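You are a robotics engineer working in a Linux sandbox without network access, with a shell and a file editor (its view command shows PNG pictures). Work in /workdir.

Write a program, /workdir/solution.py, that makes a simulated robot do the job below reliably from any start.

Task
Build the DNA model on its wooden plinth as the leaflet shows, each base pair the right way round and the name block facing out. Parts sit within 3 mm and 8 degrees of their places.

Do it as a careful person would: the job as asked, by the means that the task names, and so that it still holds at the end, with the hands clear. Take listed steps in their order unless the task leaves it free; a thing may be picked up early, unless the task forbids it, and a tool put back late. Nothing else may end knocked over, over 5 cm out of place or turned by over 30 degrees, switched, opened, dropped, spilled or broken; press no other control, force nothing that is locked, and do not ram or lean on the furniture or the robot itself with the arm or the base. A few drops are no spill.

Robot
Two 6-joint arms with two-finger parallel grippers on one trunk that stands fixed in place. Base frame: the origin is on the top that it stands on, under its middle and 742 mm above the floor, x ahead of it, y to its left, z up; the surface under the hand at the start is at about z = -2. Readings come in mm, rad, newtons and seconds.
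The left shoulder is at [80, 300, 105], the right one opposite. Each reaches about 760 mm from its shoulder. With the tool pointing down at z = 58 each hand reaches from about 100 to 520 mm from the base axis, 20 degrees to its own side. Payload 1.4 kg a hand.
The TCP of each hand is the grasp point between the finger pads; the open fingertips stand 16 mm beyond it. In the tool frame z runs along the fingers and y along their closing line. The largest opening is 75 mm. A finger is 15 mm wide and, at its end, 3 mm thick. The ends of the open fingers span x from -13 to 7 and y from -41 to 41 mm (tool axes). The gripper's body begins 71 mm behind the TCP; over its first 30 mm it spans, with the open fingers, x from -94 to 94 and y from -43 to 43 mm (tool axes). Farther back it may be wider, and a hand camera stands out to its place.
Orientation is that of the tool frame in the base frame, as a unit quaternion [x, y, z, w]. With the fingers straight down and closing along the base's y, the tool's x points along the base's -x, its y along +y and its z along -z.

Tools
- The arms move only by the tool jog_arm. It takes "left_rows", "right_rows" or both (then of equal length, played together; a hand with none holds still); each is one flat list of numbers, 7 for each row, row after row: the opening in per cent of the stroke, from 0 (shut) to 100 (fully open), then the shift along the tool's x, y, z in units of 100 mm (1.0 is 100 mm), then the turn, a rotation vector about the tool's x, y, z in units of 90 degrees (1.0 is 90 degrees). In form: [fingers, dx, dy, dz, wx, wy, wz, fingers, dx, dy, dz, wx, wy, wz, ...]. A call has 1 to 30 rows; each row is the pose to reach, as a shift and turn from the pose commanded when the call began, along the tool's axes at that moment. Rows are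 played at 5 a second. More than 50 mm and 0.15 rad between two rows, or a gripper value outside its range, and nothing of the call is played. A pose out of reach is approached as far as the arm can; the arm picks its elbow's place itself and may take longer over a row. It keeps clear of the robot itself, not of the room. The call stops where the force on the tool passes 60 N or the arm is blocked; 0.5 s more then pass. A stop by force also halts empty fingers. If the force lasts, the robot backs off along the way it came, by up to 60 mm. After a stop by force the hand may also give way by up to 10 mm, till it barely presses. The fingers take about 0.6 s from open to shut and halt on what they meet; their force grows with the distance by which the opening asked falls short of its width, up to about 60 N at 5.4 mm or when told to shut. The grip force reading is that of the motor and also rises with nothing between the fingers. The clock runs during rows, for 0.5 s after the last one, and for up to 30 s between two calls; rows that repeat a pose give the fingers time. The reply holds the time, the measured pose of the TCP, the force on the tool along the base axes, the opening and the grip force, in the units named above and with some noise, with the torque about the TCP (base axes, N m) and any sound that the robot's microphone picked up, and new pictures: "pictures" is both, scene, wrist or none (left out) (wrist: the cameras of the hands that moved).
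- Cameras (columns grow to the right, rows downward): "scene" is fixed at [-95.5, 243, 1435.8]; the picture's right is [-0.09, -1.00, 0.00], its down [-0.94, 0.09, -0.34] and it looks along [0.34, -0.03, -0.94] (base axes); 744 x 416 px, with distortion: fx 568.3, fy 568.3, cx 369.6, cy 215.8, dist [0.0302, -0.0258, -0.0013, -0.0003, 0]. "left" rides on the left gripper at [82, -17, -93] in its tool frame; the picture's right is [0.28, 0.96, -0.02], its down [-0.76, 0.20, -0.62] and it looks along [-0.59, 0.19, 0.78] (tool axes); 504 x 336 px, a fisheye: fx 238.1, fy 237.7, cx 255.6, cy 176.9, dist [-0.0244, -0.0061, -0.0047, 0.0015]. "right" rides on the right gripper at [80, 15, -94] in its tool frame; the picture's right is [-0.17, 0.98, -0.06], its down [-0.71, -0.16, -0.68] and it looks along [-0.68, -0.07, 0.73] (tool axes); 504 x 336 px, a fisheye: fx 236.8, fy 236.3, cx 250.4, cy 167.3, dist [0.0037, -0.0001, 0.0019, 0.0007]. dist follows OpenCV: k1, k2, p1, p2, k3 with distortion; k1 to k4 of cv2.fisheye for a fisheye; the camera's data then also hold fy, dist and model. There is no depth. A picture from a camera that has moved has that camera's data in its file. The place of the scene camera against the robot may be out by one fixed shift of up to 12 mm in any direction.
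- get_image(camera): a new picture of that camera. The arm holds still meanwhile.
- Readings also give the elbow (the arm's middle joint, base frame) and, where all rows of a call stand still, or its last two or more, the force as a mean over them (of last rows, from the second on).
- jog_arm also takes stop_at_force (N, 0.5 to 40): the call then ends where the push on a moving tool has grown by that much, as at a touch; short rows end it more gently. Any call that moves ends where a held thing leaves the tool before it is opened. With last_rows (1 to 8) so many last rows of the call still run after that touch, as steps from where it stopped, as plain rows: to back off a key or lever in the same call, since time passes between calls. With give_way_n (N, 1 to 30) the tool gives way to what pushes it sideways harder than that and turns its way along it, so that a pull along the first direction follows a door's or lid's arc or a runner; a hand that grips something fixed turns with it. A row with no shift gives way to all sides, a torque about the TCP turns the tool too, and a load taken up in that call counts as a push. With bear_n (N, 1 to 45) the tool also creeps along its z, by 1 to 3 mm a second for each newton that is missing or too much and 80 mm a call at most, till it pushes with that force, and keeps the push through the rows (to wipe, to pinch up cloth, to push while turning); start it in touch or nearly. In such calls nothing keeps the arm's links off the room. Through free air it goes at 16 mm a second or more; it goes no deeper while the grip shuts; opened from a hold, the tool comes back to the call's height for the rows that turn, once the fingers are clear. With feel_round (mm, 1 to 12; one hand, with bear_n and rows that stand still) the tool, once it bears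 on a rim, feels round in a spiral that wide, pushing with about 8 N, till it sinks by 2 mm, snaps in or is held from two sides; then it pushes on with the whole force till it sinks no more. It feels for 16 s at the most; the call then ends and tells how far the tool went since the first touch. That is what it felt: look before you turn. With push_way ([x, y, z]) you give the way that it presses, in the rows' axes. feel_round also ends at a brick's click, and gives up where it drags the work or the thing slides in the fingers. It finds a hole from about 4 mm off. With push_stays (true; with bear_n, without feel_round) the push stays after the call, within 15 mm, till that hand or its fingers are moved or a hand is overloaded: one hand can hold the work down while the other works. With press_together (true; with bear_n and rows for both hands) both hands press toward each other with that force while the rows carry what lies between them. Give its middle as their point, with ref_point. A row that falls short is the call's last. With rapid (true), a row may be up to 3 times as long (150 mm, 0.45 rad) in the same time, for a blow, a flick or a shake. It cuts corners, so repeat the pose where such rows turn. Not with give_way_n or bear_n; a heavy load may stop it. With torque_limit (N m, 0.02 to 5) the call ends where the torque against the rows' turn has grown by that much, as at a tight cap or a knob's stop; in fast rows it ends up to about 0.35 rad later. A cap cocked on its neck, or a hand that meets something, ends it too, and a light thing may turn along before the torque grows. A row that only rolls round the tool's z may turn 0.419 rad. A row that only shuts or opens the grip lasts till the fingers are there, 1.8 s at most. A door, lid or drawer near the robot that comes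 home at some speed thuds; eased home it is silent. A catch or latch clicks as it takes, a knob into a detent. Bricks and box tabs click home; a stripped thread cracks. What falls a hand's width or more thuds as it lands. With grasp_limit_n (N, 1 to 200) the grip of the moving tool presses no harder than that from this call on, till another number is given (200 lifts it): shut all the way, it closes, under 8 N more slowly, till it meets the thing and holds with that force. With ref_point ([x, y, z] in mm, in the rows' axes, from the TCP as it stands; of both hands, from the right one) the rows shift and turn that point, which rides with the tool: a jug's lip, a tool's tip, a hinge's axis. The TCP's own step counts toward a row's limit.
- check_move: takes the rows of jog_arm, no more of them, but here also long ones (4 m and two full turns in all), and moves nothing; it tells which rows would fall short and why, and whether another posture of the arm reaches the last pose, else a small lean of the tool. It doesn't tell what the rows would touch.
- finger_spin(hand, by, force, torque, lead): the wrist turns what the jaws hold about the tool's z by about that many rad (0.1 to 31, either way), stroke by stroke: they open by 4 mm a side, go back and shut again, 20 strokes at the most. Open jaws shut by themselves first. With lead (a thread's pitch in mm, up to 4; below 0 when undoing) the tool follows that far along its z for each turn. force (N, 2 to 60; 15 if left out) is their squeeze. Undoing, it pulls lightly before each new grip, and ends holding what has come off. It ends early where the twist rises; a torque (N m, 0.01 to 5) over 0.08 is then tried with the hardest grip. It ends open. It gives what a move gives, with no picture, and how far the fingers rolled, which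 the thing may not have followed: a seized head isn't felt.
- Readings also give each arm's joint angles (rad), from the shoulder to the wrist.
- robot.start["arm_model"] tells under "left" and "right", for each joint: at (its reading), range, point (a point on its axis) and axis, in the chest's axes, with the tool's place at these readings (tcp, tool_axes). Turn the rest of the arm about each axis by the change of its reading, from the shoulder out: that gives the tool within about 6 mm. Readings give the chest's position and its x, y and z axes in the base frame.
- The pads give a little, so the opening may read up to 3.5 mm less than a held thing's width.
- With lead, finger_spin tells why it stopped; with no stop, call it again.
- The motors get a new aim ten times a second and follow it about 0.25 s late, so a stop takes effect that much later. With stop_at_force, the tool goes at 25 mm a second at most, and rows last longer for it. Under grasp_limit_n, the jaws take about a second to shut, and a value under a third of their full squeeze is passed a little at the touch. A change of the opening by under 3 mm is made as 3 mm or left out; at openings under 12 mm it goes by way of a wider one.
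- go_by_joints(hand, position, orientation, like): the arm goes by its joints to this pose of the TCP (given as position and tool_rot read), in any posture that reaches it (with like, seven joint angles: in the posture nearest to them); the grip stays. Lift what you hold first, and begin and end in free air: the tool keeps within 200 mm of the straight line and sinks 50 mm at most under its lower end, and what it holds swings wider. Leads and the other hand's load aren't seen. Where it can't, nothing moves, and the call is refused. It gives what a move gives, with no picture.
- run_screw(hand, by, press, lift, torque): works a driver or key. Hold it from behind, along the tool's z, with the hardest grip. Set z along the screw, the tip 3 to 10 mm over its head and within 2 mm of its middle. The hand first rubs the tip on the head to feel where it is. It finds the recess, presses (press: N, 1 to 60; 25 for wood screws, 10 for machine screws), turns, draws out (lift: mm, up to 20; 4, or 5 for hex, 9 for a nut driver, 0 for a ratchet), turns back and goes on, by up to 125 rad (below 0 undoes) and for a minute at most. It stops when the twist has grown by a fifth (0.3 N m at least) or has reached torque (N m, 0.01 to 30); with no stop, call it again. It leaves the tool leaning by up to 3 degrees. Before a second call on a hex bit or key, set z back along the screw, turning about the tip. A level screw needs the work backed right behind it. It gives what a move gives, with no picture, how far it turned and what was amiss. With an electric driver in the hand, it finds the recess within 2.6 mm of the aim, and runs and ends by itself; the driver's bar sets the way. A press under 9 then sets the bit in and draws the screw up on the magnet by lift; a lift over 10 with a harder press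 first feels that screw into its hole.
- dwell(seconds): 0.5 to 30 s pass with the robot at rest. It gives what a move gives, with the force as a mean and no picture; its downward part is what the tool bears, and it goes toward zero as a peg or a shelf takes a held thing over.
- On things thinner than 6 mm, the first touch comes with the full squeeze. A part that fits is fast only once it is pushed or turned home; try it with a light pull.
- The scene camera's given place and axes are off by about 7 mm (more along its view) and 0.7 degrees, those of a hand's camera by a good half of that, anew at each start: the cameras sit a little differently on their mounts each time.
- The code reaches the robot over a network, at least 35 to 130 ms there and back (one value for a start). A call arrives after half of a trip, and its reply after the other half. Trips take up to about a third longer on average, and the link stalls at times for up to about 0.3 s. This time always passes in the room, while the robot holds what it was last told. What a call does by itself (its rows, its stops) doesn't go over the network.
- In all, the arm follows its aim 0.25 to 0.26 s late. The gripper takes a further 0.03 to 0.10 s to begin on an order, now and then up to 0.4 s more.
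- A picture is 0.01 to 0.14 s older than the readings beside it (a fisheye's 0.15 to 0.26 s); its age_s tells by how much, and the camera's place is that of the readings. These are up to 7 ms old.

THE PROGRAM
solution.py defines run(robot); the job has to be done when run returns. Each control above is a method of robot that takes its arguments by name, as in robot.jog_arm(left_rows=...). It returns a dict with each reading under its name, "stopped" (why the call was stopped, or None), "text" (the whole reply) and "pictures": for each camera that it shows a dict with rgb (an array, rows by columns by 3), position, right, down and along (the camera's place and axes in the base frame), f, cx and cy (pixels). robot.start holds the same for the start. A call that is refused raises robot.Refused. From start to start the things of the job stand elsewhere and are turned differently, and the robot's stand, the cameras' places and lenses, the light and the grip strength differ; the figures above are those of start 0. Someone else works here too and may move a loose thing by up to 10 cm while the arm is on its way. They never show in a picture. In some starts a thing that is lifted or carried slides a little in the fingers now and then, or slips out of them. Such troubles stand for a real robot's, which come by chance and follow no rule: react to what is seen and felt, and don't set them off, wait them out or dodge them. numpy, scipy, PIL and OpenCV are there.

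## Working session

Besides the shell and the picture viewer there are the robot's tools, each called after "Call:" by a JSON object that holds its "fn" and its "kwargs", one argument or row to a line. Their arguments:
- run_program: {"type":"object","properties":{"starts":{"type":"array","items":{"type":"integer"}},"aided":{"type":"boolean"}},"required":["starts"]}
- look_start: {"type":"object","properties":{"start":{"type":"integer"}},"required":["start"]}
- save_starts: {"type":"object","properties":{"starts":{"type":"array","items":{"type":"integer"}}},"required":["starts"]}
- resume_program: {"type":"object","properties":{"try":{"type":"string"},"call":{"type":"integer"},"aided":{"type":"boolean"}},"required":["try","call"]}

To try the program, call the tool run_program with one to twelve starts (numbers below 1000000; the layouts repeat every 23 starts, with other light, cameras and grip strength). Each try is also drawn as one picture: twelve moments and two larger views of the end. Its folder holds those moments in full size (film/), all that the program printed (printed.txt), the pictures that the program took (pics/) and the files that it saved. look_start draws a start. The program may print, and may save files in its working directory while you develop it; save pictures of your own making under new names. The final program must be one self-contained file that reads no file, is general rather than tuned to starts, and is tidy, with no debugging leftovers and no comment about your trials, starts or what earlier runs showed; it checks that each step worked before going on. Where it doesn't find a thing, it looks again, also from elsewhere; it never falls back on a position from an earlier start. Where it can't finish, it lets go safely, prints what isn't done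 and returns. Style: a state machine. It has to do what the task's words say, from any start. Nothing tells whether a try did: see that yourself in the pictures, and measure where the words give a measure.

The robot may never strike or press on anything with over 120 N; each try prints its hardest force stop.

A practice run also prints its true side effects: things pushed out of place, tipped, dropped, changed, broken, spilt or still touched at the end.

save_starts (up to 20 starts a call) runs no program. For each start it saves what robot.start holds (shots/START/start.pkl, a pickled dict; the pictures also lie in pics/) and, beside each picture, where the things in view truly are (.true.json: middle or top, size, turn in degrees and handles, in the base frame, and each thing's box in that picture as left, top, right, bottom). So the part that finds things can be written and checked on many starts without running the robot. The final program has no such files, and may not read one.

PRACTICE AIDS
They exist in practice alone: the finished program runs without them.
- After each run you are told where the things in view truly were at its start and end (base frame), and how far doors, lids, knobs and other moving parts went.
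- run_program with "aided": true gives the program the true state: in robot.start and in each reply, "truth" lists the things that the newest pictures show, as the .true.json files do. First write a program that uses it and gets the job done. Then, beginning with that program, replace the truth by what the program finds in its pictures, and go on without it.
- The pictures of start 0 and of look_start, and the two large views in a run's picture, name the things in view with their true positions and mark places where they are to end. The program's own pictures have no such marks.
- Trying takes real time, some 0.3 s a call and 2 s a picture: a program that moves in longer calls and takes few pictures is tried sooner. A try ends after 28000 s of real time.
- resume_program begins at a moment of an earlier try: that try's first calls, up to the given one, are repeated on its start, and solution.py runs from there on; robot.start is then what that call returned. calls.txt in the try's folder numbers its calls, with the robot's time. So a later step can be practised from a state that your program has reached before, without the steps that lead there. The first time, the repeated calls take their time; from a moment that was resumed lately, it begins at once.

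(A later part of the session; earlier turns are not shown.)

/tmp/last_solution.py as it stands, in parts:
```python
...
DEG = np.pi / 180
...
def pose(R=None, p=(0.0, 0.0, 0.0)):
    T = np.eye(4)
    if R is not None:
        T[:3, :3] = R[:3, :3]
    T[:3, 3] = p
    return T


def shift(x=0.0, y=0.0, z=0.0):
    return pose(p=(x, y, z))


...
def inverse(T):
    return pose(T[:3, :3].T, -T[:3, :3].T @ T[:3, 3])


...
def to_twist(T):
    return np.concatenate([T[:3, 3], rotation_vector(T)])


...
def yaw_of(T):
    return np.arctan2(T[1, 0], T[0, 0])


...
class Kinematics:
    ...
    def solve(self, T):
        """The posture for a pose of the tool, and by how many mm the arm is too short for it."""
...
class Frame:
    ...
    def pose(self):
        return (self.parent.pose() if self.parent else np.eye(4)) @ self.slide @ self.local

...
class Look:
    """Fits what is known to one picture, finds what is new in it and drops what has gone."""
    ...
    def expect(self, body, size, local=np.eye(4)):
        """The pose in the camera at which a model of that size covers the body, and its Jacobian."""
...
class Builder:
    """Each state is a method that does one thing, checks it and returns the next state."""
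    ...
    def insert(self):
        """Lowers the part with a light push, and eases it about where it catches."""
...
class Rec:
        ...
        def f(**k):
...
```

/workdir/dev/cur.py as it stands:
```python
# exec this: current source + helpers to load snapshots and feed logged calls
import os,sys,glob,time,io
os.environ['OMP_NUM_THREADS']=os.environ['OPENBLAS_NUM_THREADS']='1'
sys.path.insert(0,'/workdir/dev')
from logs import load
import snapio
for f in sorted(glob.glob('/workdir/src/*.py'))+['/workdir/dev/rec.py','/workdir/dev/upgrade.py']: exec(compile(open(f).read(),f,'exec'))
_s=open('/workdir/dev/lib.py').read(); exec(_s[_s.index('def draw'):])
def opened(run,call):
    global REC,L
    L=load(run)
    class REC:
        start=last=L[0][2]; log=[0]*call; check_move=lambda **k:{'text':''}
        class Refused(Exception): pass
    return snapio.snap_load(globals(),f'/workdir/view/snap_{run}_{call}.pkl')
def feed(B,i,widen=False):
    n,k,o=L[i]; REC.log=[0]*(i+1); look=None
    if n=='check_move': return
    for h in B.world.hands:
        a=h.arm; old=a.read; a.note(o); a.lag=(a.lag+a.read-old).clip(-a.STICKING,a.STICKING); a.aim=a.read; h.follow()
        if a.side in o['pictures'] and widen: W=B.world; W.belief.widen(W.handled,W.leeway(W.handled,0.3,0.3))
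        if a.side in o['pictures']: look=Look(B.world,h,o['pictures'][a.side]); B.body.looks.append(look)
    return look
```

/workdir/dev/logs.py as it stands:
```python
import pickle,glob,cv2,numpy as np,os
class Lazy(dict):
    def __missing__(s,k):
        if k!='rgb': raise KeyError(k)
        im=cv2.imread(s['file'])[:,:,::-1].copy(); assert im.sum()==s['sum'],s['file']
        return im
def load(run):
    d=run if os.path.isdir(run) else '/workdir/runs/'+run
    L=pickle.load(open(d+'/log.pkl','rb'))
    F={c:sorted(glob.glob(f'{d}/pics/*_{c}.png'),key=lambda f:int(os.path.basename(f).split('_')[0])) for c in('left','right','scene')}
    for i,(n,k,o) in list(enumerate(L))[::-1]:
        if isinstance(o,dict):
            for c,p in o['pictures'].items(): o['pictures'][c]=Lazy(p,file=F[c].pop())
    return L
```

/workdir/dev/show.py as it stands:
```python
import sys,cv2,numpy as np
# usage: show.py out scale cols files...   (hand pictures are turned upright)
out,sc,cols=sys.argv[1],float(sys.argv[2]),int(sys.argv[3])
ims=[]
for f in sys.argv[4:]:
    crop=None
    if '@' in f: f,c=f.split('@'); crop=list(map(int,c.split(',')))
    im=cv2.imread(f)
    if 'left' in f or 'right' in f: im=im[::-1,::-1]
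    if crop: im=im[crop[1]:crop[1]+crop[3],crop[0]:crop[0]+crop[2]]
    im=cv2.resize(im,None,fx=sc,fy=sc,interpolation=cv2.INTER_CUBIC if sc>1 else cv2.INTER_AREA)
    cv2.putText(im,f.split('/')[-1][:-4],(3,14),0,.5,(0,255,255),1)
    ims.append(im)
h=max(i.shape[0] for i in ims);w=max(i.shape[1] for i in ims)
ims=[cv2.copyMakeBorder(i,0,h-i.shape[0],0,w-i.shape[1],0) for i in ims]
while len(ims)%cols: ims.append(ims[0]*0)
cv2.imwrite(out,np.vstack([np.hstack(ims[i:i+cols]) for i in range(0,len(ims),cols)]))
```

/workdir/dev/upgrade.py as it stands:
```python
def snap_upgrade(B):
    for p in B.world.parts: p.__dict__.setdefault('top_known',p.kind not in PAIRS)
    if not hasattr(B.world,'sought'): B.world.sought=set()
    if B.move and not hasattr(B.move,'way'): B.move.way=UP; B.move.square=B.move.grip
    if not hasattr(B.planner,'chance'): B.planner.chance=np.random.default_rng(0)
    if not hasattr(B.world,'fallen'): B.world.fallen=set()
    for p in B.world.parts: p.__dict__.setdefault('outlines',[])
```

```bash
cd /workdir && grep -n "MOVE\|Setback" runs/051_start314/trace.txt | sed -n '12,60p' | cut -c1-150; tail -12 runs/051_start314/trace.txt | cut -c1-200
```

```text
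418:[142] t=366 MOVE right name block [121.  99. -10.] -> name block w 15.5 lean -20
429:[157] t=396 MOVE left rung [340. 405.  -9.] -> rung 1 w 15.4 lean 0
433:Setback: the rung is not where it was
436:[163] t=409 MOVE left rung [398. 306. -10.] -> rung 1 w 15.4 lean 0
463:[181] t=445 MOVE left A-T pair [200.   3. -10.] -> base pair 1 w 20.8 lean 0
474:[195] t=475 MOVE left rung [363. 115. -10.] -> rung 2 w 9.6 lean 0
483:[209] t=504 MOVE left A-T pair [ 165. -121.  -10.] -> base pair 2 w 20.8 lean -5
494:[225] t=532 MOVE left rung [268. 358. -10.] -> rung 3 w 9.6 lean 0
502:[238] t=557 MOVE left G-C pair [348.   4. -10.] -> base pair 3 w 20.8 lean -10
514:[255] t=586 MOVE left rung [184. 571. -10.] -> rung 4 w 9.6 lean 0
522:[268] t=615 MOVE right G-C pair [297. -23. -10.] -> base pair 4 w 20.8 lean 10
533:Setback: the G-C pair is not where it was
537:[274] t=626 MOVE right G-C pair [ 395. -107.  -10.] -> [240.  60.] w 20.8 lean 0
543:[285] t=653 MOVE left G-C pair [239.  60. -10.] -> base pair 4 w 20.8 lean 0
553:Setback: the G-C pair is not where it was
573:[297] t=688 MOVE left G-C pair [239.  60. -10.] -> base pair 4 w 20.8 lean -30
585:Setback: the G-C pair is not where it was
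593:Setback: the G-C pair is not where it was
595:[309] t=720 MOVE left G-C pair [239.  60. -10.] -> base pair 4 w 20.8 lean 5
601:Setback: the G-C pair is not where it was
605:[317] t=741 MOVE left G-C pair [168.  14. -10.] -> base pair 4 w 20.8 lean 0
616:[333] t=773 MOVE left rung [409. 511. -10.] -> rung 5 w 15.4 lean -10
624:[346] t=802 MOVE left G-C pair [297. -23.  -9.] -> base pair 5 w 20.8 lean -5
634:[361] t=829 MOVE left rung [508. 397. -10.] -> rung 6 w 9.6 lean -20
642:[374] t=858 MOVE left A-T pair [339. -66. -10.] -> base pair 6 w 20.8 lean -15
653:[390] t=891 MOVE left rung [ 89. 431. -10.] -> rung 7 w 15.4 lean 20
658:Setback: the arm was stopped: stopped in row 23 (left hand): the held thing left the tool; the commanded pose is now the measured one
662:[399] t=913 MOVE left rung [233. 419. -10.] -> rung 7 w 9.6 lean -10
670:[414] t=945 MOVE left A-T pair [ 204. -178.  -10.] -> base pair 7 w 20.8 lean -10
680:[429] t=975 MOVE left rung [408. 635. -10.] -> rung 8 w 9.6 lean -20
688:[442] t=1005 MOVE left A-T pair [111. -60. -10.] -> base pair 8 w 20.8 lean -10
698:[457] t=1041 MOVE right rung [ 119. -272.  -10.] -> [240. -60.] w 15.4 lean 40
701:[460] t=1048 MOVE right rung [ 119. -272.  -10.] -> [240. -60.] w 15.4 lean 40
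704:[461] t=1048 MOVE right rung [ 119. -272.  -10.] -> [180. -40.] w 15.4 lean 35
707:[462] t=1048 MOVE right rung [ 119. -272.  -10.] -> [240. -60.] w 15.4 lean 40
710:[463] t=1048 MOVE right rung [ 119. -272.  -10.] -> [180. -40.] w 15.4 lean 35
713:[464] t=1048 MOVE right rung [ 119. -272.  -10.] -> [240. -60.] w 15.4 lean 40
716:[465] t=1048 MOVE right rung [ 119. -272.  -10.] -> [180. -40.] w 15.4 lean 35
719:[466] t=1048 MOVE right rung [ 119. -272.  -10.] -> [240. -60.] w 15.4 lean 40
722:[467] t=1048 MOVE right rung [ 119. -272.  -10.] -> [180. -40.] w 15.4 lean 35
725:[468] t=1048 MOVE right rung [ 119. -272.  -10.] -> [240. -60.] w 15.4 lean 40
728:[469] t=1048 MOVE right rung [ 119. -272.  -10.] -> [180. -40.] w 15.4 lean 35
731:[470] t=1048 MOVE right rung [ 119. -272.  -10.] -> [240. -60.] w 15.4 lean 40
734:[471] t=1048 MOVE right rung [ 119. -272.  -10.] -> [180. -40.] w 15.4 lean 35
737:[472] t=1048 MOVE right rung [ 119. -272.  -10.] -> [240. -60.] w 15.4 lean 40
740:[473] t=1048 MOVE right rung [ 119. -272.  -10.] -> [180. -40.] w 15.4 lean 35
743:[474] t=1048 MOVE right rung [ 119. -272.  -10.] -> [240. -60.] w 15.4 lean 40
746:[475] t=1048 MOVE right rung [ 119. -272.  -10.] -> [180. -40.] w 15.4 lean 35
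749:[476] t=1048 MOVE right rung [ 119. -272.  -10.] -> [240. -60.] w 15.4 lean 40
[516] t=1048 MOVE right rung [ 119. -272.  -10.] -> [240. -60.] w 15.4 lean 40
  TEXT 517 right hand would fall short: row 11, 12, 13, 14, 15, 16, 17, 18, 19 (row 11: the arm would meet the robot's body; short by 11.0 mm and 0.105 rad; no clear posture reaches the last pose from
  [517] relay cost 294.44 direct inf ideal 0.47 
[517] t=1048 MOVE right rung [ 119. -272.  -10.] -> [180. -40.] w 15.4 lean 35
  TEXT 518 right hand would fall short: row 12, 13, 14, 15, 16, 17, 18, 19 (row 12: the arm would meet the robot's body; short by 6.0 mm and 0.052 rad; no clear posture reaches the last pose from here
  [518] relay cost 299.31 direct inf ideal 0.47 
[518] t=1048 MOVE right rung [ 119. -272.  -10.] -> [240. -60.] w 15.4 lean 40
  TEXT 519 right hand would fall short: row 11, 12, 13, 14, 15, 16, 17, 18, 19 (row 11: the arm would meet the robot's body; short by 11.0 mm and 0.087 rad; no clear posture reaches the last pose from
  [519] relay cost 304.29 direct inf ideal 0.47 
[519] t=1048 MOVE right rung [ 119. -272.  -10.] -> [180. -40.] w 15.4 lean 35
  TEXT 520 right hand would fall short: row 12, 13, 14, 15, 16, 17, 18, 19 (row 12: the arm would meet the robot's body; short by 6.0 mm and 0.052 rad; no clear posture reaches the last pose from here
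Not done: rung 9 is not in; base pair 9 is not in; cap is not in.
```

```bash
cd /workdir && cat src/i_look.py
```

```text
# ---------------------------------------------------------------------------
# Bringing the belief up to date with a picture
# ---------------------------------------------------------------------------


class Look:
    """Fits what is known to one picture, finds what is new in it and drops what has gone."""

    FARTHEST = 520.0

    def __init__(self, world, hand, data):
        self.world, self.hand, self.belief = world, hand, world.belief
        self.picture = Picture(data)
        hand.white = self.picture.balance(hand.camera.pose(), hand.white)
        self.masks = colour_masks(self.picture.rgb)
        self.fits, self.misfits = {}, {}
        if hand.fingers[0].sightings < 5 and hand.arm.gap > FULL_GAP - 1:
            self.track_fingers()
        if world.handled in world.loose(CAP) and world.handled.parent is world.table:
            if world.is_astray(world.handled) or not world.handled.top_known:
                self.follow_cap(world.handled)
            if not world.handled.top_known:
                self.find_lie(world.handled)
        self.track_parts(3.0)
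        if self.is_bewildered():
            self.belief.loosen(hand.jaws, 5 * hand.WOBBLE)
            self.track_parts(12.0)
        self.discover(PLINTH)
        if world.sought:
            self.discount_known_colours()
        for kind in KINDS[1:]:
            self.discover(kind)
        self.track_parts(8.0)
        for part in [part for part in self.misfits if part in world.parts and self.is_gone(part)]:
            world.lose(part)
        for part in world.parts:
            if part in self.fits and part.parent is world.table and part.kind in PAIRS and not part.top_known:
                self.find_top(part)
        self.read, self.seen_scene = hand.arm.read, self.scene()[1]

    def camera(self):
        """Where the picture was taken from, by all that is known now."""
        return self.hand.chain(self.read)[0] @ self.hand.camera.local

    def sample(self, places, grounds=(TABLE,)):
        """How well each of a grid of places is seen against one of these grounds, and its colour."""
        materials = self.picture.materials(self.seen_scene, 4)
        free = sum(cv2.erode(np.float32(materials == ground), np.ones((3, 3), np.uint8)) for ground in grounds)
        seen = apply(inverse(self.camera()), places).astype(np.float32)
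        pixels = self.picture.pixels(seen).astype(np.float32)
        weight = cv2.remap(free, pixels / 4 - 0.5, None, cv2.INTER_NEAREST)
        return weight * np.minimum(1.0, 400 / np.linalg.norm(seen, axis=-1)) ** 2, self.picture.sample(pixels)

    def size_of(self, body):
        return 1.0 if body in self.hand.fingers else self.world.size

    def scene(self):
        """The bodies that may show, and their entries for tracing."""
        back = inverse(self.hand.camera.pose())
        bodies = self.hand.fingers + self.world.parts
        return bodies, [(body.shape, back @ body.pose(), self.size_of(body)) for body in bodies]

    def expect(self, body, size, local=np.eye(4)):
        """The pose in the camera at which a model of that size covers the body, and its Jacobian."""
        place = body.pose() @ local
        T = inverse(self.hand.camera.pose()) @ place
        jacobian = adjoint(inverse(place)) @ (body.jacobian() - self.hand.camera.jacobian())
        if body not in self.hand.fingers:
            T[:3, 3] *= size / self.world.size
            jacobian[:3] *= size / self.world.size
            jacobian[:3, self.world.scale.slot[0]] = -T[:3, 3] @ T[:3, :3] / self.world.size
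        return T, jacobian

    def doubt(self, body, local=np.eye(4)):
        T, jacobian = self.expect(body, self.size_of(body), local)
        return T, jacobian @ self.belief.covariance @ jacobian.T

    def blur(self, T, covariance):
        """By how many pixels a body's expected place in the picture may be off."""
        sight = unit(T[:3, 3] @ T[:3, :3])
        across = np.trace(covariance[:3, :3]) - sight @ covariance[:3, :3] @ sight
        mm = np.sqrt(across / 2 + 600 * np.trace(covariance[3:, 3:]))
        return mm * self.picture.focal[0] / np.linalg.norm(T[:3, 3])

    def take(self, body, fit):
        self.belief.absorb(lambda: self.expect(body, fit.size), fit.pose, fit.information, fit.pull)
        self.fits[body] = fit
        body.sightings += 1

    def track_fingers(self):
        """Learns where the camera sits from both fingers at once: only their spacing tells their distance."""
        fingers, scene, up = self.hand.fingers, self.scene()[1], self.hand.camera.pose()[2, :3]
        fits = [Fit(self.picture, scene, number, up, self.doubt(finger)[1], hunt=not finger.sightings)
                for number, finger in enumerate(fingers)]
        if min(fit.quality for fit in fits) > 0.7:
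            for finger, fit in zip(fingers, fits):
                self.take(finger, fit)

    def track(self, body):
        T, covariance = self.doubt(body)
        bodies, scene = self.scene()
        setting = self.picture, scene, bodies.index(body), self.hand.camera.pose()[2, :3]
        fit = Fit(*setting, covariance, hunt=self.blur(T, covariance) > 2.0)
        pale, held = body.shape is BLOCK.shape, body is self.world.load_of(self.hand)
        # The held block hardly shows against its frame, whose edges could pass for a slide in the fingers.
        least, least_slid = (0.33, 0.80) if pale and held else (0.45, 0.45) if pale or held else (0.58, 0.58)
        if body is self.world.handled:
            leeway = self.world.leeway(body, 3, 5)
            slid = Fit(*setting, covariance + leeway, hunt=True)
            if slid.quality > max(fit.quality + 0.08, least_slid):
                DEBUG("slid", body.kind.name, fit.quality, slid.quality, to_twist(inverse(T) @ slid.pose))
                self.belief.widen(body, leeway)
                fit, covariance = slid, covariance + leeway
        drift = to_twist(inverse(T) @ fit.pose)
        if fit.quality >= least and drift @ np.linalg.solve(covariance, drift) < 40:
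            self.take(body, fit)
        else:
            self.misfits[body] = fit

    def track_parts(self, most_blur):
        eye = self.hand.camera.pose()[:3, 3]
        for part in sorted(self.world.parts, key=lambda p: np.linalg.norm(p.pose()[:3, 3] - eye)):
            T, covariance = self.doubt(part)
            if (part not in self.fits and part.parent is not self.world.other(self.hand).jaws
                    and np.linalg.norm(T[:3, 3]) < self.FARTHEST
                    and self.picture.inside(self.picture.pixels(T[:3, 3]), -20)
                    and (part is self.world.handled or self.blur(T, covariance) < most_blur)):
                self.track(part)

    def evidence(self, part):
        """How much of the picture speaks for the part being where it is believed, less what speaks against."""
        fit = self.fits.get(part) or self.misfits.get(part)
        return (fit.quality - 0.45) * fit.count if fit else 0.0

    def is_bewildered(self):
        """Whether so little fits that it is the hand which is not where it is believed to be."""
        fitting, unfitting = (sum(fit.count for body, fit in fits.items() if body.parent is not self.hand.jaws)
                              for fits in (self.fits, self.misfits))
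        return unfitting > 100 + 2 * fitting

    def backdrop(self, kind=None):
        """The scene's entries that can be relied on while looking for a part of this kind."""
        def is_sure(body):
            if kind is PLINTH and body.parent is self.world.plinth:
                body = body.parent
            return body in self.fits or body.parent is not self.world.table

        return [entry for body, entry in zip(*self.scene()) if is_sure(body)]

    def shown(self, part, points):
        """The pixels of points of a part, and whether the part should show there."""
        bodies, scene = self.scene()
        seen = apply(scene[bodies.index(part)][1], points * self.world.size)
        pixels = self.picture.pixels(seen)
        return pixels, self.picture.inside(pixels) & (trace(scene, unit(seen))[1] == bodies.index(part))

    def is_gone(self, part):
        """Whether bare table shows where a loose part should be."""
        if part in self.fits or part.parent is not self.world.table or part.kind is PLINTH:
            return False
        if part.kind is BLOCK:
            return self.misfits[part].count > 110 and self.misfits[part].quality < 0.3
        pixels, shown = self.shown(part, part.shape.spots)
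        column, row = pixels[shown].round().astype(int).T
        return shown.mean() > 0.5 and self.masks[TABLE][row, column].mean() > 0.65

    def find_top(self, pair):
        """Tells a pair's top, where that shows plainly, by the white letter on its shorter base."""
        eye = apply(inverse(pair.pose()), self.hand.camera.pose()[:3, 3])
        patch = np.mgrid[-33:-20, -6:7, 0:1].reshape(3, -1).T + UP * PAIR_HEIGHT * (eye[2] > 0)
        pixels, shown = self.shown(pair, patch)
        contrast = self.picture.sample(pixels[None])[0, :, 0 if pair.kind is PAIR_GC else 2].std()
        lettered, blank = contrast > 0.12, contrast < 0.06 and np.linalg.norm(eye) < 340
        if shown.all() and abs(unit(eye)[2]) > 0.45 and (lettered or blank):
            pair.top_known = True
            if lettered != (eye[2] > 0):
                DEBUG("face down", contrast, eye)
                self.world.turn_over(pair, turn(x=np.pi))

    def follow_cap(self, cap):
        """Keeps up with a cap that may be rolling, by the nearest black patch."""
        eye, middle = self.hand.camera.pose()[:3, 3], apply(cap.pose(), UP * CAP_MIDDLE)
        rolls = [eye + ray * (middle - eye)[2] / ray[2] - middle for _, ray in self.patches(CAP, self.world.floor)]
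        roll = min(rolls, key=np.linalg.norm, default=np.zeros(3))
        if 4 < np.linalg.norm(roll) < 90:
            cap.put(self.world.table, shift(*roll) @ cap.local, spread(2, 2))

    def find_lie(self, cap):
        """Lays the cap the way that matches its outlines best; one outline alone also fits its mirror image."""
        world, camera, scene, fits = self.world, self.hand.camera.pose(), self.backdrop(), []
        anchor = UP * CAP_MIDDLE * world.size
        ray = unit(apply(cap.pose(), anchor) - camera[:3, 3])
        for level in (world.floor, world.floor + PLINTH_TOP * world.size):
            for guess in self.resting(CAP, CAP_LIES, anchor, ray, level):
                axes = adjoint(inverse(guess) @ shift(*apply(guess, anchor)))
                fits.append(Fit(self.picture, scene + [(CAP.shape, inverse(camera) @ guess, world.size)], len(scene),
                                camera[2, :3], axes * spread((4, 4, 1), (2, 2, 8)) ** 2 @ axes.T, hunt=True))
        cap.outlines.append([max(fit.merit(), 0.0) for fit in fits])
        cap.top_known = len(cap.outlines) % 3 == 0
        best = fits[np.sum(cap.outlines, axis=0).argmax()]
        DEBUG("lie", fits.index(best), best.quality, np.round(cap.outlines[-1]).astype(int).tolist())
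        local = inverse(world.table.pose()) @ camera @ best.pose
        if best.merit() > 0 and best is fits[0]:
            cap.put(world.table, shift(*local[:2, 3]), spread((2, 2, 0.1), 0.1))
        elif best.merit() > 0:
            cap.put(world.table, local, spread(2, 2))

    def discount_known_colours(self):
        """Makes a colour count for little wherever a known body would show it."""
        painted = PAINT[self.picture.materials(self.backdrop(), 3)].astype(np.float32)
        for material, mask in colour_masks(cv2.resize(painted, tuple(self.picture.size))).items():
            if material != TABLE:
                known = cv2.dilate(mask.astype(np.uint8), np.ones((5, 5), np.uint8))
                self.masks[material] = self.masks[material] * (1 - 0.7 * known)

    def agreement(self, shape, places, swell=1.0):
        """For each pose, the share of the shape's spots that the picture shows in their colour."""
        spots = (shape.spots + (swell - 1) * (shape.spots - shape.spots.mean(0))) * self.world.size
        pixels = self.picture.pixels(apply(inverse(self.hand.camera.pose()) @ places, spots))
        column, row = pixels.round().astype(int).clip(0, self.picture.size - 1).transpose(2, 0, 1)
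        framed = self.picture.inside(pixels, 0)
        shares = [np.where(framed, self.masks[material][row, column], 0.3)[:, shape.spot_materials == material].mean(1)
                  for material in np.unique(shape.spot_materials)]
        return np.mean(shares, axis=0)

    def patches(self, kind, level):
        """For each patch of colour that no known body explains: which point of a part it would be, and its ray."""
        for material, anchor, least_area, most_area in kind.patches:
            mask = cv2.morphologyEx(self.masks[material].astype(np.uint8), cv2.MORPH_OPEN,
                                    np.ones((3, 3), np.uint8))
            _, numbers, stats, middles = cv2.connectedComponentsWithStats(mask)
            for number in 1 + np.argsort(-stats[1:, cv2.CC_STAT_AREA]):
                camera, size = self.hand.camera.pose(), self.world.size
                ray = camera[:3, :3] @ self.picture.rays(middles[number])
                far = (level + anchor[2] * size - camera[2, 3]) / ray[2]
                area = stats[number, cv2.CC_STAT_AREA] * (far / self.picture.focal[0]) ** 2
                place = (camera[:3, 3] + far * ray)[:2]
                borne = level < self.world.floor + PLINTH_TOP or np.linalg.norm(place - self.world.peak()[:2]) < 90
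                if not (0 < far < self.FARTHEST and ray[2] < -0.3 and least_area < area < most_area
                        and borne and self.world.is_open([place])[0]):
                    continue
                pixels = np.argwhere(numbers == number)[:, ::-1]
                behind = trace(self.backdrop(kind), self.picture.rays(pixels[::1 + len(pixels) // 40]))[3]
                explained = np.isin(behind, (material, FINGER)) if self.may_be_astray(kind) else behind != TABLE
                if explained.mean() <= 0.4:
                    yield np.multiply(anchor, size), ray

    def may_be_astray(self, kind):
        return kind in self.world.sought and kind is not PLINTH

    def resting(self, kind, turns, anchor, ray, levels):
        """The poses of a part that is turned so, rests on these levels and has its anchor on the ray."""
        eye, beads = self.hand.camera.pose()[:3, 3], kind.shape.beads(6) * self.world.size
        heights = levels - (turns[:, 2] @ (beads[:, :3] - anchor).T - beads[:, 3]).min(1)
        return poses(turns, eye + np.outer((heights - eye[2]) / ray[2], ray) - turns @ anchor)

    def fit_standing(self, kind, anchor, ray):
        options = self.resting(kind, about(2, np.arange(0, 360, 4) * DEG), anchor, ray, self.world.floor)
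        shares = self.agreement(kind.shape, options)
        if shares.max() <= 0.4:
            return None
        guess = options[sum(np.roll(shares, k) for k in range(-2, 3)).argmax()]
        return self.fit_plinth(guess) if kind is PLINTH else self.fit_new(kind, guess, 3, 0.1 if kind is CAP else 4)

    def fit_tumbled(self, kind, anchor, ray, level):
        """Tries a part in all attitudes: first its colours, for each roll about its length, then its edges."""
        chance, guesses = np.random.default_rng(0), []
        for roll in np.arange(-45, 91 if kind in PAIRS else 271, 45) * DEG:
            tries = chance.normal((0, 0, roll, 0), (9, 0.45, 0.2, 14), (1500, 4))
            for reach in (1.0, 0.6, 0.3, 0.0):
                turns = about(2, tries[:, 0]) @ about(1, tries[:, 1]) @ about(0, tries[:, 2])
                options = self.resting(kind, turns, anchor, ray, level + np.abs(tries[:, 3]))
                options[:, :3, 3] += chance.normal(0, 1.5, (len(tries), 3))
                shares = self.agreement(kind.shape, options) - 0.4 * self.agreement(kind.shape, options, 1.3)
                tries = np.repeat(tries[np.argsort(-shares)[:12]], 25, axis=0)
                tries += reach * chance.normal(0, (0.06, 0.12, 0.15, 5), tries.shape)
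            guesses.append((shares.max(), options[shares.argmax()]))
        guesses = sorted(guesses, key=lambda guess: -guess[0])[:4]
        return max((self.fit_freely(kind, guess) for share, guess in guesses if share > 0.35),
                   key=Fit.merit, default=None)

    def fit_freely(self, kind, guess):
        camera, scene, fits = self.hand.camera.pose(), self.backdrop(kind), []
        T = inverse(camera) @ guess
        for leeway in (1.0, 0.5):
            sight = np.r_[unit(T[:3, 3] @ T[:3, :3]), 0, 0, 0]
            loose = leeway ** 2 * (np.diag(spread(2, (12, 5, 5)) ** 2) + np.outer(sight, sight) * 8 ** 2)
            fits.append(Fit(self.picture, scene + [(kind.shape, T, self.world.size)], len(scene),
                            camera[2, :3], loose, hunt=True))
            T = fits[-1].pose
        return max(fits, key=Fit.merit)

    def fit_new(self, kind, guess, mm, degrees):
        T, covariance = self.doubt(self.world.table, inverse(self.world.table.pose()) @ guess)
        sight = unit(T[:3, 3] @ T[:3, :3])
        loose = np.diag(spread((mm, mm, 0.3), (0.2, 0.2, degrees)) ** 2)
        loose[3:5, 3:5] += covariance[3:5, 3:5]
        loose[:3, :3] += np.outer(sight, sight) * covariance[2, 2] / sight[2] ** 2
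        riders = [part for part in self.world.parts if kind is PLINTH and part.parent is self.world.plinth]
        scene = self.backdrop(kind) + [(part.shape, T @ part.local, self.world.size) for part in riders]
        return Fit(self.picture, scene + [(kind.shape, T, self.world.size)], len(scene),
                   self.hand.camera.pose()[2, :3], loose, hunt=True)

    def fit_plinth(self, guess):
        """Finds the square slab, then its quarter turn; None where the picture does not tell that."""
        for leeway in ((14, 8), (1, 1)):
            fits = [self.fit_new(PLINTH, guess @ turn(z=k * np.pi / 2), *leeway) for k in range(4)]
            slab = self.hand.camera.pose() @ max(fits, key=lambda fit: fit.quality).pose
            guess = shift(*slab[:3, 3]) @ turn(z=yaw_of(slab))
        fits = [fit for fit in fits if fit.merit() > max(map(Fit.merit, fits)) - 20]
        if self.world.plinth:
            believed = self.doubt(self.world.plinth)[0]
            return min(fits, key=lambda fit: abs(yaw_of(inverse(believed) @ fit.pose)))
        return fits[0] if len(fits) == 1 else None

    def discover(self, kind):
        """Finds parts that stand on the table; one that is missed may also lie tumbled, even on the model."""
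        floor, top = self.world.floor, self.world.peak()[2] - RISE
        for level in (floor, top) if self.may_be_astray(kind) and top > floor else (floor,):
            for anchor, ray in self.patches(kind, level):
                fit = self.fit_standing(kind, anchor, ray)
                if fit and (fit.quality < 0.8 or fit.count < (120 if kind is PLINTH else 20)):
                    fit = None
                tumbled = self.may_be_astray(kind) and self.fit_tumbled(kind, anchor, ray, level)
                if tumbled and tumbled.count > 50 and tumbled.quality > (fit.quality + 0.06 if fit else 0.75):
                    self.admit(kind, tumbled, astray=True)
                elif fit:
                    self.admit(kind, fit)

    def admit(self, kind, fit, astray=False):
        """Takes a fit for the known part that it matches, or else for a new one."""
        options = []
        for part in self.world.loose(kind):
            T, jacobian = self.expect(part, fit.size)
            yaw = yaw_of(inverse(T) @ fit.pose)
            turned = fit.turned(wrap(yaw, kind.symmetry) - yaw)
            drift = to_twist(inverse(T) @ turned.pose)
            covariance = jacobian @ self.belief.covariance @ jacobian.T + turned.covariance
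            options.append((drift @ np.linalg.solve(covariance, drift), np.linalg.norm(drift[:3]),
                            part, turned))
        if options and min(options, key=lambda o: o[0])[0] < 40:
            _, _, part, turned = min(options, key=lambda o: o[0])
            if part not in self.fits:
                self.take(part, turned)
            return
        for _, distance, part, _ in options:
            if distance < 25:
                if part in self.fits:
                    return
                if kind is not PLINTH:
                    self.world.lose(part)
        self.take(self.world.add(kind, self.hand.camera.pose() @ fit.pose, astray), fit)
        if kind is PLINTH:
            # One view, maybe of a corner only, is too little to build on.
            self.belief.loosen(self.world.plinth, NUDGED)
```

```bash
cd /workdir && cat src/h_world.py
```

```text
# ---------------------------------------------------------------------------
# What is believed about the parts and about the arms' errors
# ---------------------------------------------------------------------------


def spread(mm, degrees):
    """Standard deviations of a twist."""
    return np.r_[np.broadcast_to(mm, 3), np.broadcast_to(degrees, 3) * DEG]


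LYING_ANYWHERE = spread((30, 30, 0.1), (0.1, 0.1, 20))
NUDGED = spread((4, 4, 0), (0, 0, 2))


def is_flat(T):
    """Whether a pose over the table is that of a part standing on it."""
    return tilt_of(T) < 6 * DEG and T[2, 3] < 4


class Belief:
    """One Kalman filter over all that is estimated; each member owns a slice of its state."""

    def __init__(self):
        self.covariance, self.members = np.zeros((0, 0)), []

    def add(self, member, deviations):
        count = len(self.covariance)
        member.slot = np.arange(count, count + len(deviations))
        self.covariance = np.pad(self.covariance, (0, len(deviations)))
        self.members.append(member)
        self.loosen(member, deviations)

    def remove(self, member):
        self.members.remove(member)
        self.covariance = np.delete(np.delete(self.covariance, member.slot, 0), member.slot, 1)
        for other in self.members:
            other.slot = other.slot - len(member.slot) * (other.slot > member.slot[0])

    def loosen(self, member, deviations):
        self.covariance[member.slot, member.slot] += np.square(deviations)

    def widen(self, member, covariance):
        self.covariance[np.ix_(member.slot, member.slot)] += covariance

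    def forget(self, member, deviations):
        self.covariance[member.slot] = self.covariance[:, member.slot] = 0.0
        self.loosen(member, deviations)

    def absorb(self, predict, measured, information, pull=0.0):
        """Takes in a measured pose; predict gives the expected one and its Jacobian."""
        done = np.zeros(len(self.covariance))
        for _ in range(3):
            expected, jacobian = predict()
            cross = self.covariance @ jacobian.T
            gain = cross @ np.linalg.inv(np.eye(6) + information @ jacobian @ cross)
            surprise = to_twist(inverse(expected) @ measured) + jacobian @ done
            step = gain @ (pull + information @ surprise) - done
            for member in self.members:
                member.correct(step[member.slot])
            done += step
        self.covariance -= gain @ information @ cross.T
        self.covariance = (self.covariance + self.covariance.T) / 2


class Numbers:
    """Plain estimated numbers."""

    def __init__(self, belief, values, deviations):
        self.values = np.array(values, float)
        belief.add(self, deviations)

    def correct(self, step):
        self.values += step


class Frame:
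    """An estimated pose relative to a parent frame."""

    def __init__(self, belief, parent, local, deviations):
        self.belief, self.parent, self.local = belief, parent, local
        self.slide = np.eye(4)
        belief.add(self, deviations)

    def correct(self, step):
        self.local = self.local @ from_twist(step)

    def pose(self):
        return (self.parent.pose() if self.parent else np.eye(4)) @ self.slide @ self.local

    def jacobian(self):
        """How the frame's twist, about the base's origin and axes, depends on the state."""
        jacobian = self.parent.jacobian() if self.parent else np.zeros((6, len(self.belief.covariance)))
        jacobian[:, self.slot] = adjoint(self.pose())
        return jacobian

    def located(self):
        """The pose, and how a twist about the frame's own axes depends on the state."""
        return self.pose(), adjoint(inverse(self.pose())) @ self.jacobian()

    def put(self, parent, local, deviations):
        self.parent, self.local = parent, local
        self.belief.forget(self, deviations)


class Linkage(Numbers):
    """An arm's true end: its joints read with offsets, have backlash and sag under load."""

    def __init__(self, belief, kin):
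        self.kin = kin
        self.foot = Frame(belief, None, shift(*kin.base), spread((12, 6, 5), (0.4, 1, 0.4)))
        offsets, sag = (0.4, 0.6, 0.6, 3, 2, 2), (0, 0.4, 0.3, 0.6, 0, 0)
        backlash = (0.15, 0.05, 0.05, 0.05, 0.05, 0.05)
        super().__init__(belief, np.zeros(18), np.array(offsets + backlash + sag) * DEG)
        self.read, self.heading = np.zeros(6), np.zeros(6)

    def _levers(self, read):
        points = self.kin.chain(read)[1][..., :2]
        reach = np.linalg.norm(points[..., 4:5, :] - points, axis=-1)
        return reach * (0, 1 / 400, 1 / 250, 1 / 74, 0, 0)

    def errors(self, read, heading=0.0):
        """What has to be added to the joints' readings."""
        offsets, backlash, sag = self.values.reshape(3, 6)
        return offsets + backlash * heading + sag * self._levers(read)

    def mounting(self):
        return self.foot.pose() @ shift(*-self.kin.base)

    def pose(self):
        return self.mounting() @ self.kin.tool(self.read + self.errors(self.read, self.heading))

    def jacobian(self):
        by_joint = self.kin.jacobian(self.read + self.errors(self.read, self.heading), np.zeros(3))
        jacobian = self.foot.jacobian()
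        by_joint = adjoint(self.mounting()) @ by_joint
        jacobian[:, self.slot] = np.hstack([by_joint, by_joint * self.heading,
                                            by_joint * self._levers(self.read)])
        return jacobian


class Hand:
    """Where an arm's jaws, fingers and camera truly are."""

    WOBBLE = spread(0.45, 0.13)

    def __init__(self, belief, arm, start_picture):
        self.belief, self.arm = belief, arm
        self.linkage = Linkage(belief, arm.kin)
        self.flange = Frame(belief, self.linkage, np.eye(4), spread(1.5, 0.7))
        self.jaws = Frame(belief, self.flange, np.eye(4), self.WOBBLE)
        mount = inverse(arm.tool) @ start_picture.read_pose
        self.camera = Frame(belief, self.jaws, mount, spread(4, 0.35))
        self.fingers = [Frame(belief, self.jaws, np.eye(4), spread((0.25, 0.04, 0.25), 0.25))
                        for _ in FINGERS]
        for finger, side in zip(self.fingers, FINGERS):
            finger.shape, finger.sightings = FINGERS[side], 0
        # Whatever the joints' errors, the TCP is read to some millimetres in front of the arm.
        ahead = shift(*arm.kin.base) @ shift(340) @ DOWN
        self.linkage.read = arm.kin.solve(ahead)[0]
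        belief.absorb(self.flange.located, ahead, np.diag(spread(3, 90) ** -2))
        self.rest = self.overview(np.sign(arm.kin.base[1]) * 50, 170, 160, 4)
        self.bound_for, self.troubles, self.white = arm.tool, [], np.full(3, 170.0)
        self.follow()

    def overview(self, bearing, radius, height, lean):
        """A posture that holds the hand high over the table; the angles are in degrees."""
        kin = self.arm.kin
        T = shift(*kin.base[:2]) @ turn(z=bearing * DEG) @ shift(radius, 0, height) @ turn(y=-lean * DEG)
        return kin.solve(T @ DOWN)[0].clip(kin.low + 0.04, kin.high - 0.04)

    def follow(self):
        """Takes over the arm's latest readings. An error beyond the usual wobble lasts over short moves."""
        error = to_twist(self.jaws.local) * np.exp(-np.sum((self.arm.read - self.linkage.read) ** 2))
        error *= (np.abs(error) > 4 * self.WOBBLE).any()
        self.jaws.put(self.flange, from_twist(error), self.WOBBLE + 0.3 * np.abs(error))
        self.linkage.read, self.linkage.heading = self.arm.read, self.arm.lag / Arm.STICKING
        for finger, side in zip(self.fingers, FINGERS):
            finger.slide = shift(y=side * self.arm.gap / 2)

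    def posture_for(self, T):
        """The readings at which the jaws have these poses, and the slack to the arm's limits."""
        kin = self.arm.kin
        true, short = kin.solve(inverse(self.linkage.mounting()) @ T @ inverse(self.flange.local))
        read = true - self.linkage.errors(true - self.linkage.errors(true))
        # An outward shift of the foot stands for errors in the joints, so it adds nothing to the reach.
        outward = about(2, true[..., 0])[..., 0] @ (self.linkage.foot.local[:3, 3] - kin.base)
        least_bend = np.sqrt(0.15 ** 2 + 8 * outward.clip(0) / kin.links[1:3, 2].sum())
        return read, np.minimum(kin.slack(read), read[..., 2] - least_bend - short / 100)

    def reach(self, places, grips):
        """Postures for gripping things at these places, and how far they must lean to be in reach."""
        places, grips = (T[..., None, :, :] for T in np.broadcast_arrays(places, grips))
        leans = np.r_[-10:-4:2, -4:6:0.5, 6:26:2] * DEG
        swing = about(2, self.arm.kin.solve(places @ grips)[0][..., 0])
        R = swing @ about(1, -leans) @ swing.swapaxes(-1, -2) @ places[..., :3, :3]
        postures, slack = self.posture_for(poses(R, places[..., :3, 3]) @ grips)
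        best = (np.minimum(slack, 0.04) - 0.2 * np.abs(leans)).argmax(-1)[..., None]
        in_reach = np.take_along_axis(slack, best, -1)[..., 0] >= 0.03
        return (np.take_along_axis(postures, best[..., None], -2)[..., 0, :],
                np.where(in_reach, np.abs(leans[best[..., 0]]), np.inf))

    def bad_luck(self, jaws):
        """For poses of the jaws: about how often things have gone wrong on the way to such a pose."""
        return sum(np.exp(-(((jaws - T) / (0.7, 0.7, 0.7, 40)) ** 2).sum((-2, -1))) for T in self.troubles)

    def chain(self, read):
        """The jaws' poses and the joints' places and axes at these readings."""
        T, points, axes = self.arm.kin.chain(read + self.linkage.errors(read))
        mounting = self.linkage.mounting()
        return mounting @ T @ self.flange.local, apply(mounting, points), axes


class Part(Frame):
    """One piece of the kit."""

    def __init__(self, belief, kind, parent, local):
        super().__init__(belief, parent, local, LYING_ANYWHERE)
        self.kind, self.shape = kind, kind.shape
        self.sightings = self.studies = self.relays = 0
        self.built_in, self.turn_known = False, kind.symmetry == kind.fit_symmetry
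        self.top_known, self.outlines = kind not in PAIRS, []


class World:
    """The table, the parts found so far and the hands."""

    def __init__(self, arms, start):
        self.belief = Belief()
        self.scale = Numbers(self.belief, [1.0], [0.05])
        self.table = Frame(self.belief, None, shift(z=-4), spread((0, 0, 5), 0))
        self.hands = [Hand(self.belief, arm, Picture(start["pictures"][arm.side])) for arm in arms]
        self.parts, self.leaflet, self.handled = [], None, None
        self.sought, self.fallen = set(), set()
        self.on_table = [(0.0, 0.0)]
        cells = np.mgrid[30:720:30, -840:841:30].reshape(2, -1).T
        self.cells = cells[self.is_open(cells)]
        self.curiosity = np.ones(len(self.cells))

    @property
    def size(self):
        return self.scale.values[0]

    @property
    def floor(self):
        return self.table.local[2, 3]

    @property
    def plinth(self):
        return next(iter(self.loose(PLINTH)), None)

    def loose(self, kind):
        return [part for part in self.parts if part.kind is kind and not part.built_in]

    def other(self, hand):
        return self.hands[1 - self.hands.index(hand)]

    def load_of(self, hand):
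        return next((part for part in self.parts if part.parent is hand.jaws), None)

    def middle_of(self, part):
        return apply(part.pose(), part.shape.spots.mean(0) * self.size)

    def peak(self):
        """The top of the helix as far as it is built."""
        return max((self.top_of(part)[:3, 3] for part in self.parts
                    if part.parent is self.plinth and part.kind is not BLOCK),
                   key=lambda top: top[2], default=-99 * UP)

    def top_of(self, part, above=0.0):
        return shift(*apply(part.pose(), UP * (part.shape.high[2] * self.size + above)))

    def is_astray(self, part):
        """Whether a loose part is tipped, or lies on another thing."""
        return part.parent is self.table and not is_flat(part.local)

    def leeway(self, part, mm, degrees):
        """The covariance of a slide of this size, in the ways that the part is free to go."""
        shifts, turns, rolling = np.ones(3), np.ones(3), np.zeros(6)
        if part.parent is self.table:
            shifts[2] = turns[:2] = 1.0 if self.is_astray(part) else 0.02
            if part.kind is CAP:
                rolling[:3] = 4 * mm * np.cross(part.local[:3, 2], UP)
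        elif part.parent is not self.plinth:
            shifts[1] = turns[::2] = 0.2
        axes = adjoint(inverse(pose(part.local)))
        return axes @ (np.diag(spread(mm * shifts, degrees * turns) ** 2) + np.outer(rolling, rolling)) @ axes.T

    def jolt(self, strength):
        """Allows for the plinth having slid, and the parts on it having shifted in their play."""
        self.belief.loosen(self.plinth, strength * spread((0.4, 0.4, 0), (0, 0, 0.3)))
        for part in self.parts:
            if part.built_in:
                self.belief.loosen(part, strength * spread((1, 1, 0.1), (0.3, 0.3, 1)) * part.local[2, 3] / 300)

    def is_open(self, places):
        """Whether a part could lie at these places (x, y): near an arm, but not in its foot."""
        reach = cdist(places, [hand.arm.kin.base[:2] for hand in self.hands]).min(1)
        return (reach > 85) & (reach < 720) & (np.linalg.norm(places, axis=1) > 80)

    def is_table(self, places):
        """Whether these places (x, y) lie between things that have been seen on the table."""
        edges = ConvexHull(self.on_table).equations
        return (places @ edges[:, :2].T + edges[:, 2]).max(1) < -10

    def add(self, kind, T, astray=False):
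        local = shift(*T[:2, 3]) @ turn(z=yaw_of(T))
        self.on_table += list(apply(local, kind.shape.beads(40)[:, :3])[:, :2])
        if kind is PLINTH and self.plinth:
            self.plinth.put(self.table, local, LYING_ANYWHERE)
            return self.plinth
        part = Part(self.belief, kind, self.table, local)
        if astray:
            part.put(self.table, inverse(self.table.pose()) @ T, spread(30, 20))
        if kind is CAP and CAP in self.sought:
            part.top_known = False
        if kind in self.fallen:
            self.set_back_leaflet(part)
        self.parts.append(part)
        return part

    def set_back_leaflet(self, part):
        """The leaflet's place is known only roughly; a part that lies against it tells it better."""
        x, y, z = apply(inverse(self.leaflet[0]) @ part.pose(), part.shape.corners * self.size).T
        before_it = np.abs(y) < BOARD.high[1] * self.leaflet[1] - 2 * BOARD_MARGIN
        overlap = (x - z * np.tan(BOARD_LEAN) + BOARD_MARGIN)[before_it].max(initial=0.0)
        if overlap < 5 * BOARD_MARGIN:
            self.leaflet[0] = self.leaflet[0] @ shift(overlap)

    def turn_over(self, part, half_turn):
        """Takes a part to lie the other way up than was thought."""
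        part.put(part.parent, part.local @ shift(z=part.shape.high[2] * self.size) @ half_turn, spread(2, 2))

    def lose(self, part):
        """Forgets a part that is not where it was; it is most likely near there."""
        self.curiosity += 10 * np.exp(-((self.cells - part.pose()[:2, 3]) ** 2).sum(1) / 130 ** 2)
        self.sought.add(part.kind)
        if part.parent is not self.table:
            self.fallen.add(part.kind)
        self.parts.remove(part)
        self.belief.remove(part)
        if part is self.handled:
            self.handled = None
```

```bash
cd /workdir && cat > /tmp/t4.py <<'E'
import sys,io; sys.path.insert(0,'/workdir/dev')
exec(open('/workdir/dev/cur.py').read())
run=sys.argv[1]
L=load(run)
class REC:
    start=last=L[0][2]; log=[0]; check_move=lambda **k:{'text':''}
    class Refused(Exception): pass
old=Look.take
def take(s,b,f):
    T,J=s.expect(b,f.size); d=to_twist(inverse(T)@f.pose); C=J@s.belief.covariance@J.T+f.covariance
    p0=b.pose()[:3,3].copy(); n=b.sightings
    old(s,b,f)
    if hasattr(b,'kind'): print('   ',len(REC.log)-1,s.hand.arm.side,b.kind.name,'n',n,p0.round(),'->',b.pose()[:3,3].round(),'yaw %.0f'%(yaw_of(b.pose())/DEG),'chi %.1f'%(d@np.linalg.solve(C,d)),'d',d[:3].round(),(d[3:]/DEG).round(),'q %.2f/%d'%(f.quality,f.count),'size %.3f floor %.1f'%(s.world.size,s.world.floor))
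Look.take=take
B=BUILDER=Builder(REC)
for i in range(1,int(sys.argv[2])+1): feed(B,i)
for h in B.world.hands: print(to_twist(shift(*-h.arm.kin.base)@h.linkage.foot.local)/[1,1,1,DEG,DEG,DEG],h.linkage.values[:6]/DEG)
E
python /tmp/t4.py 051_start314 3; python dev/show.py view/a.png 1.3 2 runs/051_start314/pics/000_{left,right}.png runs/051_start314/pics/003_{left,right}.png
```

```text
    0 left rung n 0 [274. 394.  -4.] -> [280. 388.  -6.] yaw -26 chi 1.5 d [-0. -0. -5.] [-0.  2.  0.] q 0.95/146 size 0.964 floor -5.7
    0 left rung n 0 [410. 339.  -6.] -> [413. 337.  -6.] yaw -116 chi 1.3 d [ 0. -0. -4.] [-1. -0. -0.] q 0.96/198 size 0.953 floor -6.2
    0 left rung n 0 [383. 148.  -6.] -> [382. 148.  -6.] yaw 117 chi 0.2 d [-0.  0. -1.] [-0. -0. -0.] q 0.85/177 size 0.951 floor -6.3
    0 left rung n 0 [521. 423.  -6.] -> [520. 426.  -6.] yaw -166 chi 0.0 d [0. 0. 0.] [ 0. -0.  0.] q 0.94/30 size 0.951 floor -6.2
    0 left rung n 0 [421. 539.  -6.] -> [421. 539.  -6.] yaw -16 chi 0.0 d [-0.  0.  0.] [-0.  0.  0.] q 0.99/169 size 0.951 floor -6.2
    0 left G-C pair n 0 [370.  39.  -6.] -> [370.  39.  -6.] yaw -19 chi 0.0 d [ 0. -0.  0.] [-0.  0.  0.] q 0.99/113 size 0.952 floor -6.3
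    0 left G-C pair n 0 [418. -70.  -6.] -> [417. -70.  -6.] yaw -178 chi 0.0 d [-0.  0.  0.] [ 0. -0.  0.] q 0.99/44 size 0.952 floor -6.2
    0 right A-T pair n 0 [391. -36.  -6.] -> [393. -37.  -6.] yaw 6 chi 0.6 d [ 0. -0. -3.] [ 1.  1. -0.] q 0.98/121 size 0.949 floor -6.4
    0 right G-C pair n 1 [417. -69.  -6.] -> [ 395. -104.  -22.] yaw 177 chi 28.1 d [43. 53.  0.] [-0. -0. -2.] q 0.92/170 size 1.032 floor -21.6
    0 right G-C pair n 0 [475. -60. -22.] -> [475. -60. -22.] yaw 178 chi 0.0 d [-0.  0. -0.] [-0. -0. -0.] q 0.99/127 size 1.032 floor -21.7
    0 right G-C pair n 0 [377.  38. -22.] -> [377.  38. -22.] yaw 167 chi 0.0 d [-0.  0.  0.] [-0. -0. -0.] q 0.94/41 size 1.032 floor -22.0
    0 right G-C pair n 0 [434.  65. -22.] -> [434.  65. -22.] yaw -24 chi 0.0 d [ 0. -0. -0.] [-0.  0.  0.] q 0.93/59 size 1.032 floor -21.8
    0 right cap n 0 [ 416. -288.  -22.] -> [ 416. -290.  -24.] yaw -24 chi 2.7 d [ 0. -0. -3.] [ 0. -0.  0.] q 1.00/47 size 1.032 floor -23.5
    3 left rung n 1 [448. 555. -24.] -> [440. 552. -24.] yaw -19 chi 22.6 d [-15. -19.  -9.] [-1.  1.  0.] q 0.96/160 size 1.029 floor -23.6
    3 left rung n 1 [541. 424. -24.] -> [538. 426. -23.] yaw -167 chi 13.2 d [ 2. -1. -3.] [-2.  0.  1.] q 0.89/127 size 1.027 floor -23.3
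    3 left rung n 0 [197. 618. -23.] -> [199. 619. -23.] yaw -66 chi 3.1 d [-0. -0.  3.] [ 0.  0. -0.] q 0.85/151 size 1.025 floor -22.9
    3 left rung n 0 [440. 682. -23.] -> [439. 681. -23.] yaw -127 chi 0.3 d [0. 0. 0.] [-0.  0.  0.] q 0.87/110 size 1.024 floor -22.8
    3 left rung n 1 [417. 333. -23.] -> [417. 332. -23.] yaw -119 chi 2.7 d [ 0. -1. -0.] [-0.  0. -1.] q 0.97/44 size 1.024 floor -22.7
    3 right A-T pair n 1 [424. -15. -23.] -> [417. -17. -25.] yaw 5 chi 25.9 d [-23.  -7.  -6.] [0. 1. 1.] q 0.94/119 size 1.031 floor -25.1
    3 right G-C pair n 1 [374.  30. -25.] -> [371.  31. -25.] yaw 171 chi 6.3 d [ 1. -0.  2.] [-1. -0. -1.] q 0.98/98 size 1.029 floor -24.5
    3 right G-C pair n 1 [475. -61. -24.] -> [472. -61. -24.] yaw -179 chi 4.8 d [1. 1. 0.] [-0.  0. -0.] q 1.00/98 size 1.025 floor -23.9
    3 right G-C pair n 1 [424.  60. -24.] -> [423.  61. -24.] yaw -21 chi 6.2 d [-0.  0.  1.] [ 0.  0. -0.] q 0.98/108 size 1.025 floor -23.9
    3 right plinth n 0 [283. 210. -24.] -> [282. 211. -24.] yaw -90 chi 27.3 d [ 0. -0.  9.] [-0.  1.  0.] q 0.93/300 size 1.025 floor -24.1
    3 right rung n 0 [436. 176. -24.] -> [436. 176. -24.] yaw -64 chi 0.0 d [ 0. -0.  0.] [-0.  0.  0.] q 0.96/114 size 1.025 floor -24.1
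    3 right A-T pair n 0 [262.  53. -24.] -> [262.  53. -24.] yaw -173 chi 0.0 d [ 0.  0. -0.] [-0.  0.  0.] q 0.89/146 size 1.025 floor -24.1
    3 right G-C pair n 2 [ 394. -110.  -24.] -> [ 393. -110.  -23.] yaw -179 chi 2.9 d [-0.  0. -0.] [-0. -0.  0.] q 1.00/121 size 1.022 floor -23.2
    3 right cap n 1 [ 425. -291.  -23.] -> [ 424. -290.  -23.] yaw -22 chi 9.8 d [ 0.  1. -1.] [-0.  0.  0.] q 1.00/36 size 1.019 floor -22.9
  [3] LOSE rung [368. 128. -23.] 1 
[-27.9    7.17   4.89   0.07  -0.47  -0.89] [-0.89  0.6   0.   -4.34  2.47  1.5 ]
[-8.37 18.07  7.33 -0.34 -1.99 -0.8 ] [-0.8   1.72  0.2  -3.83  1.11 -1.81]
```

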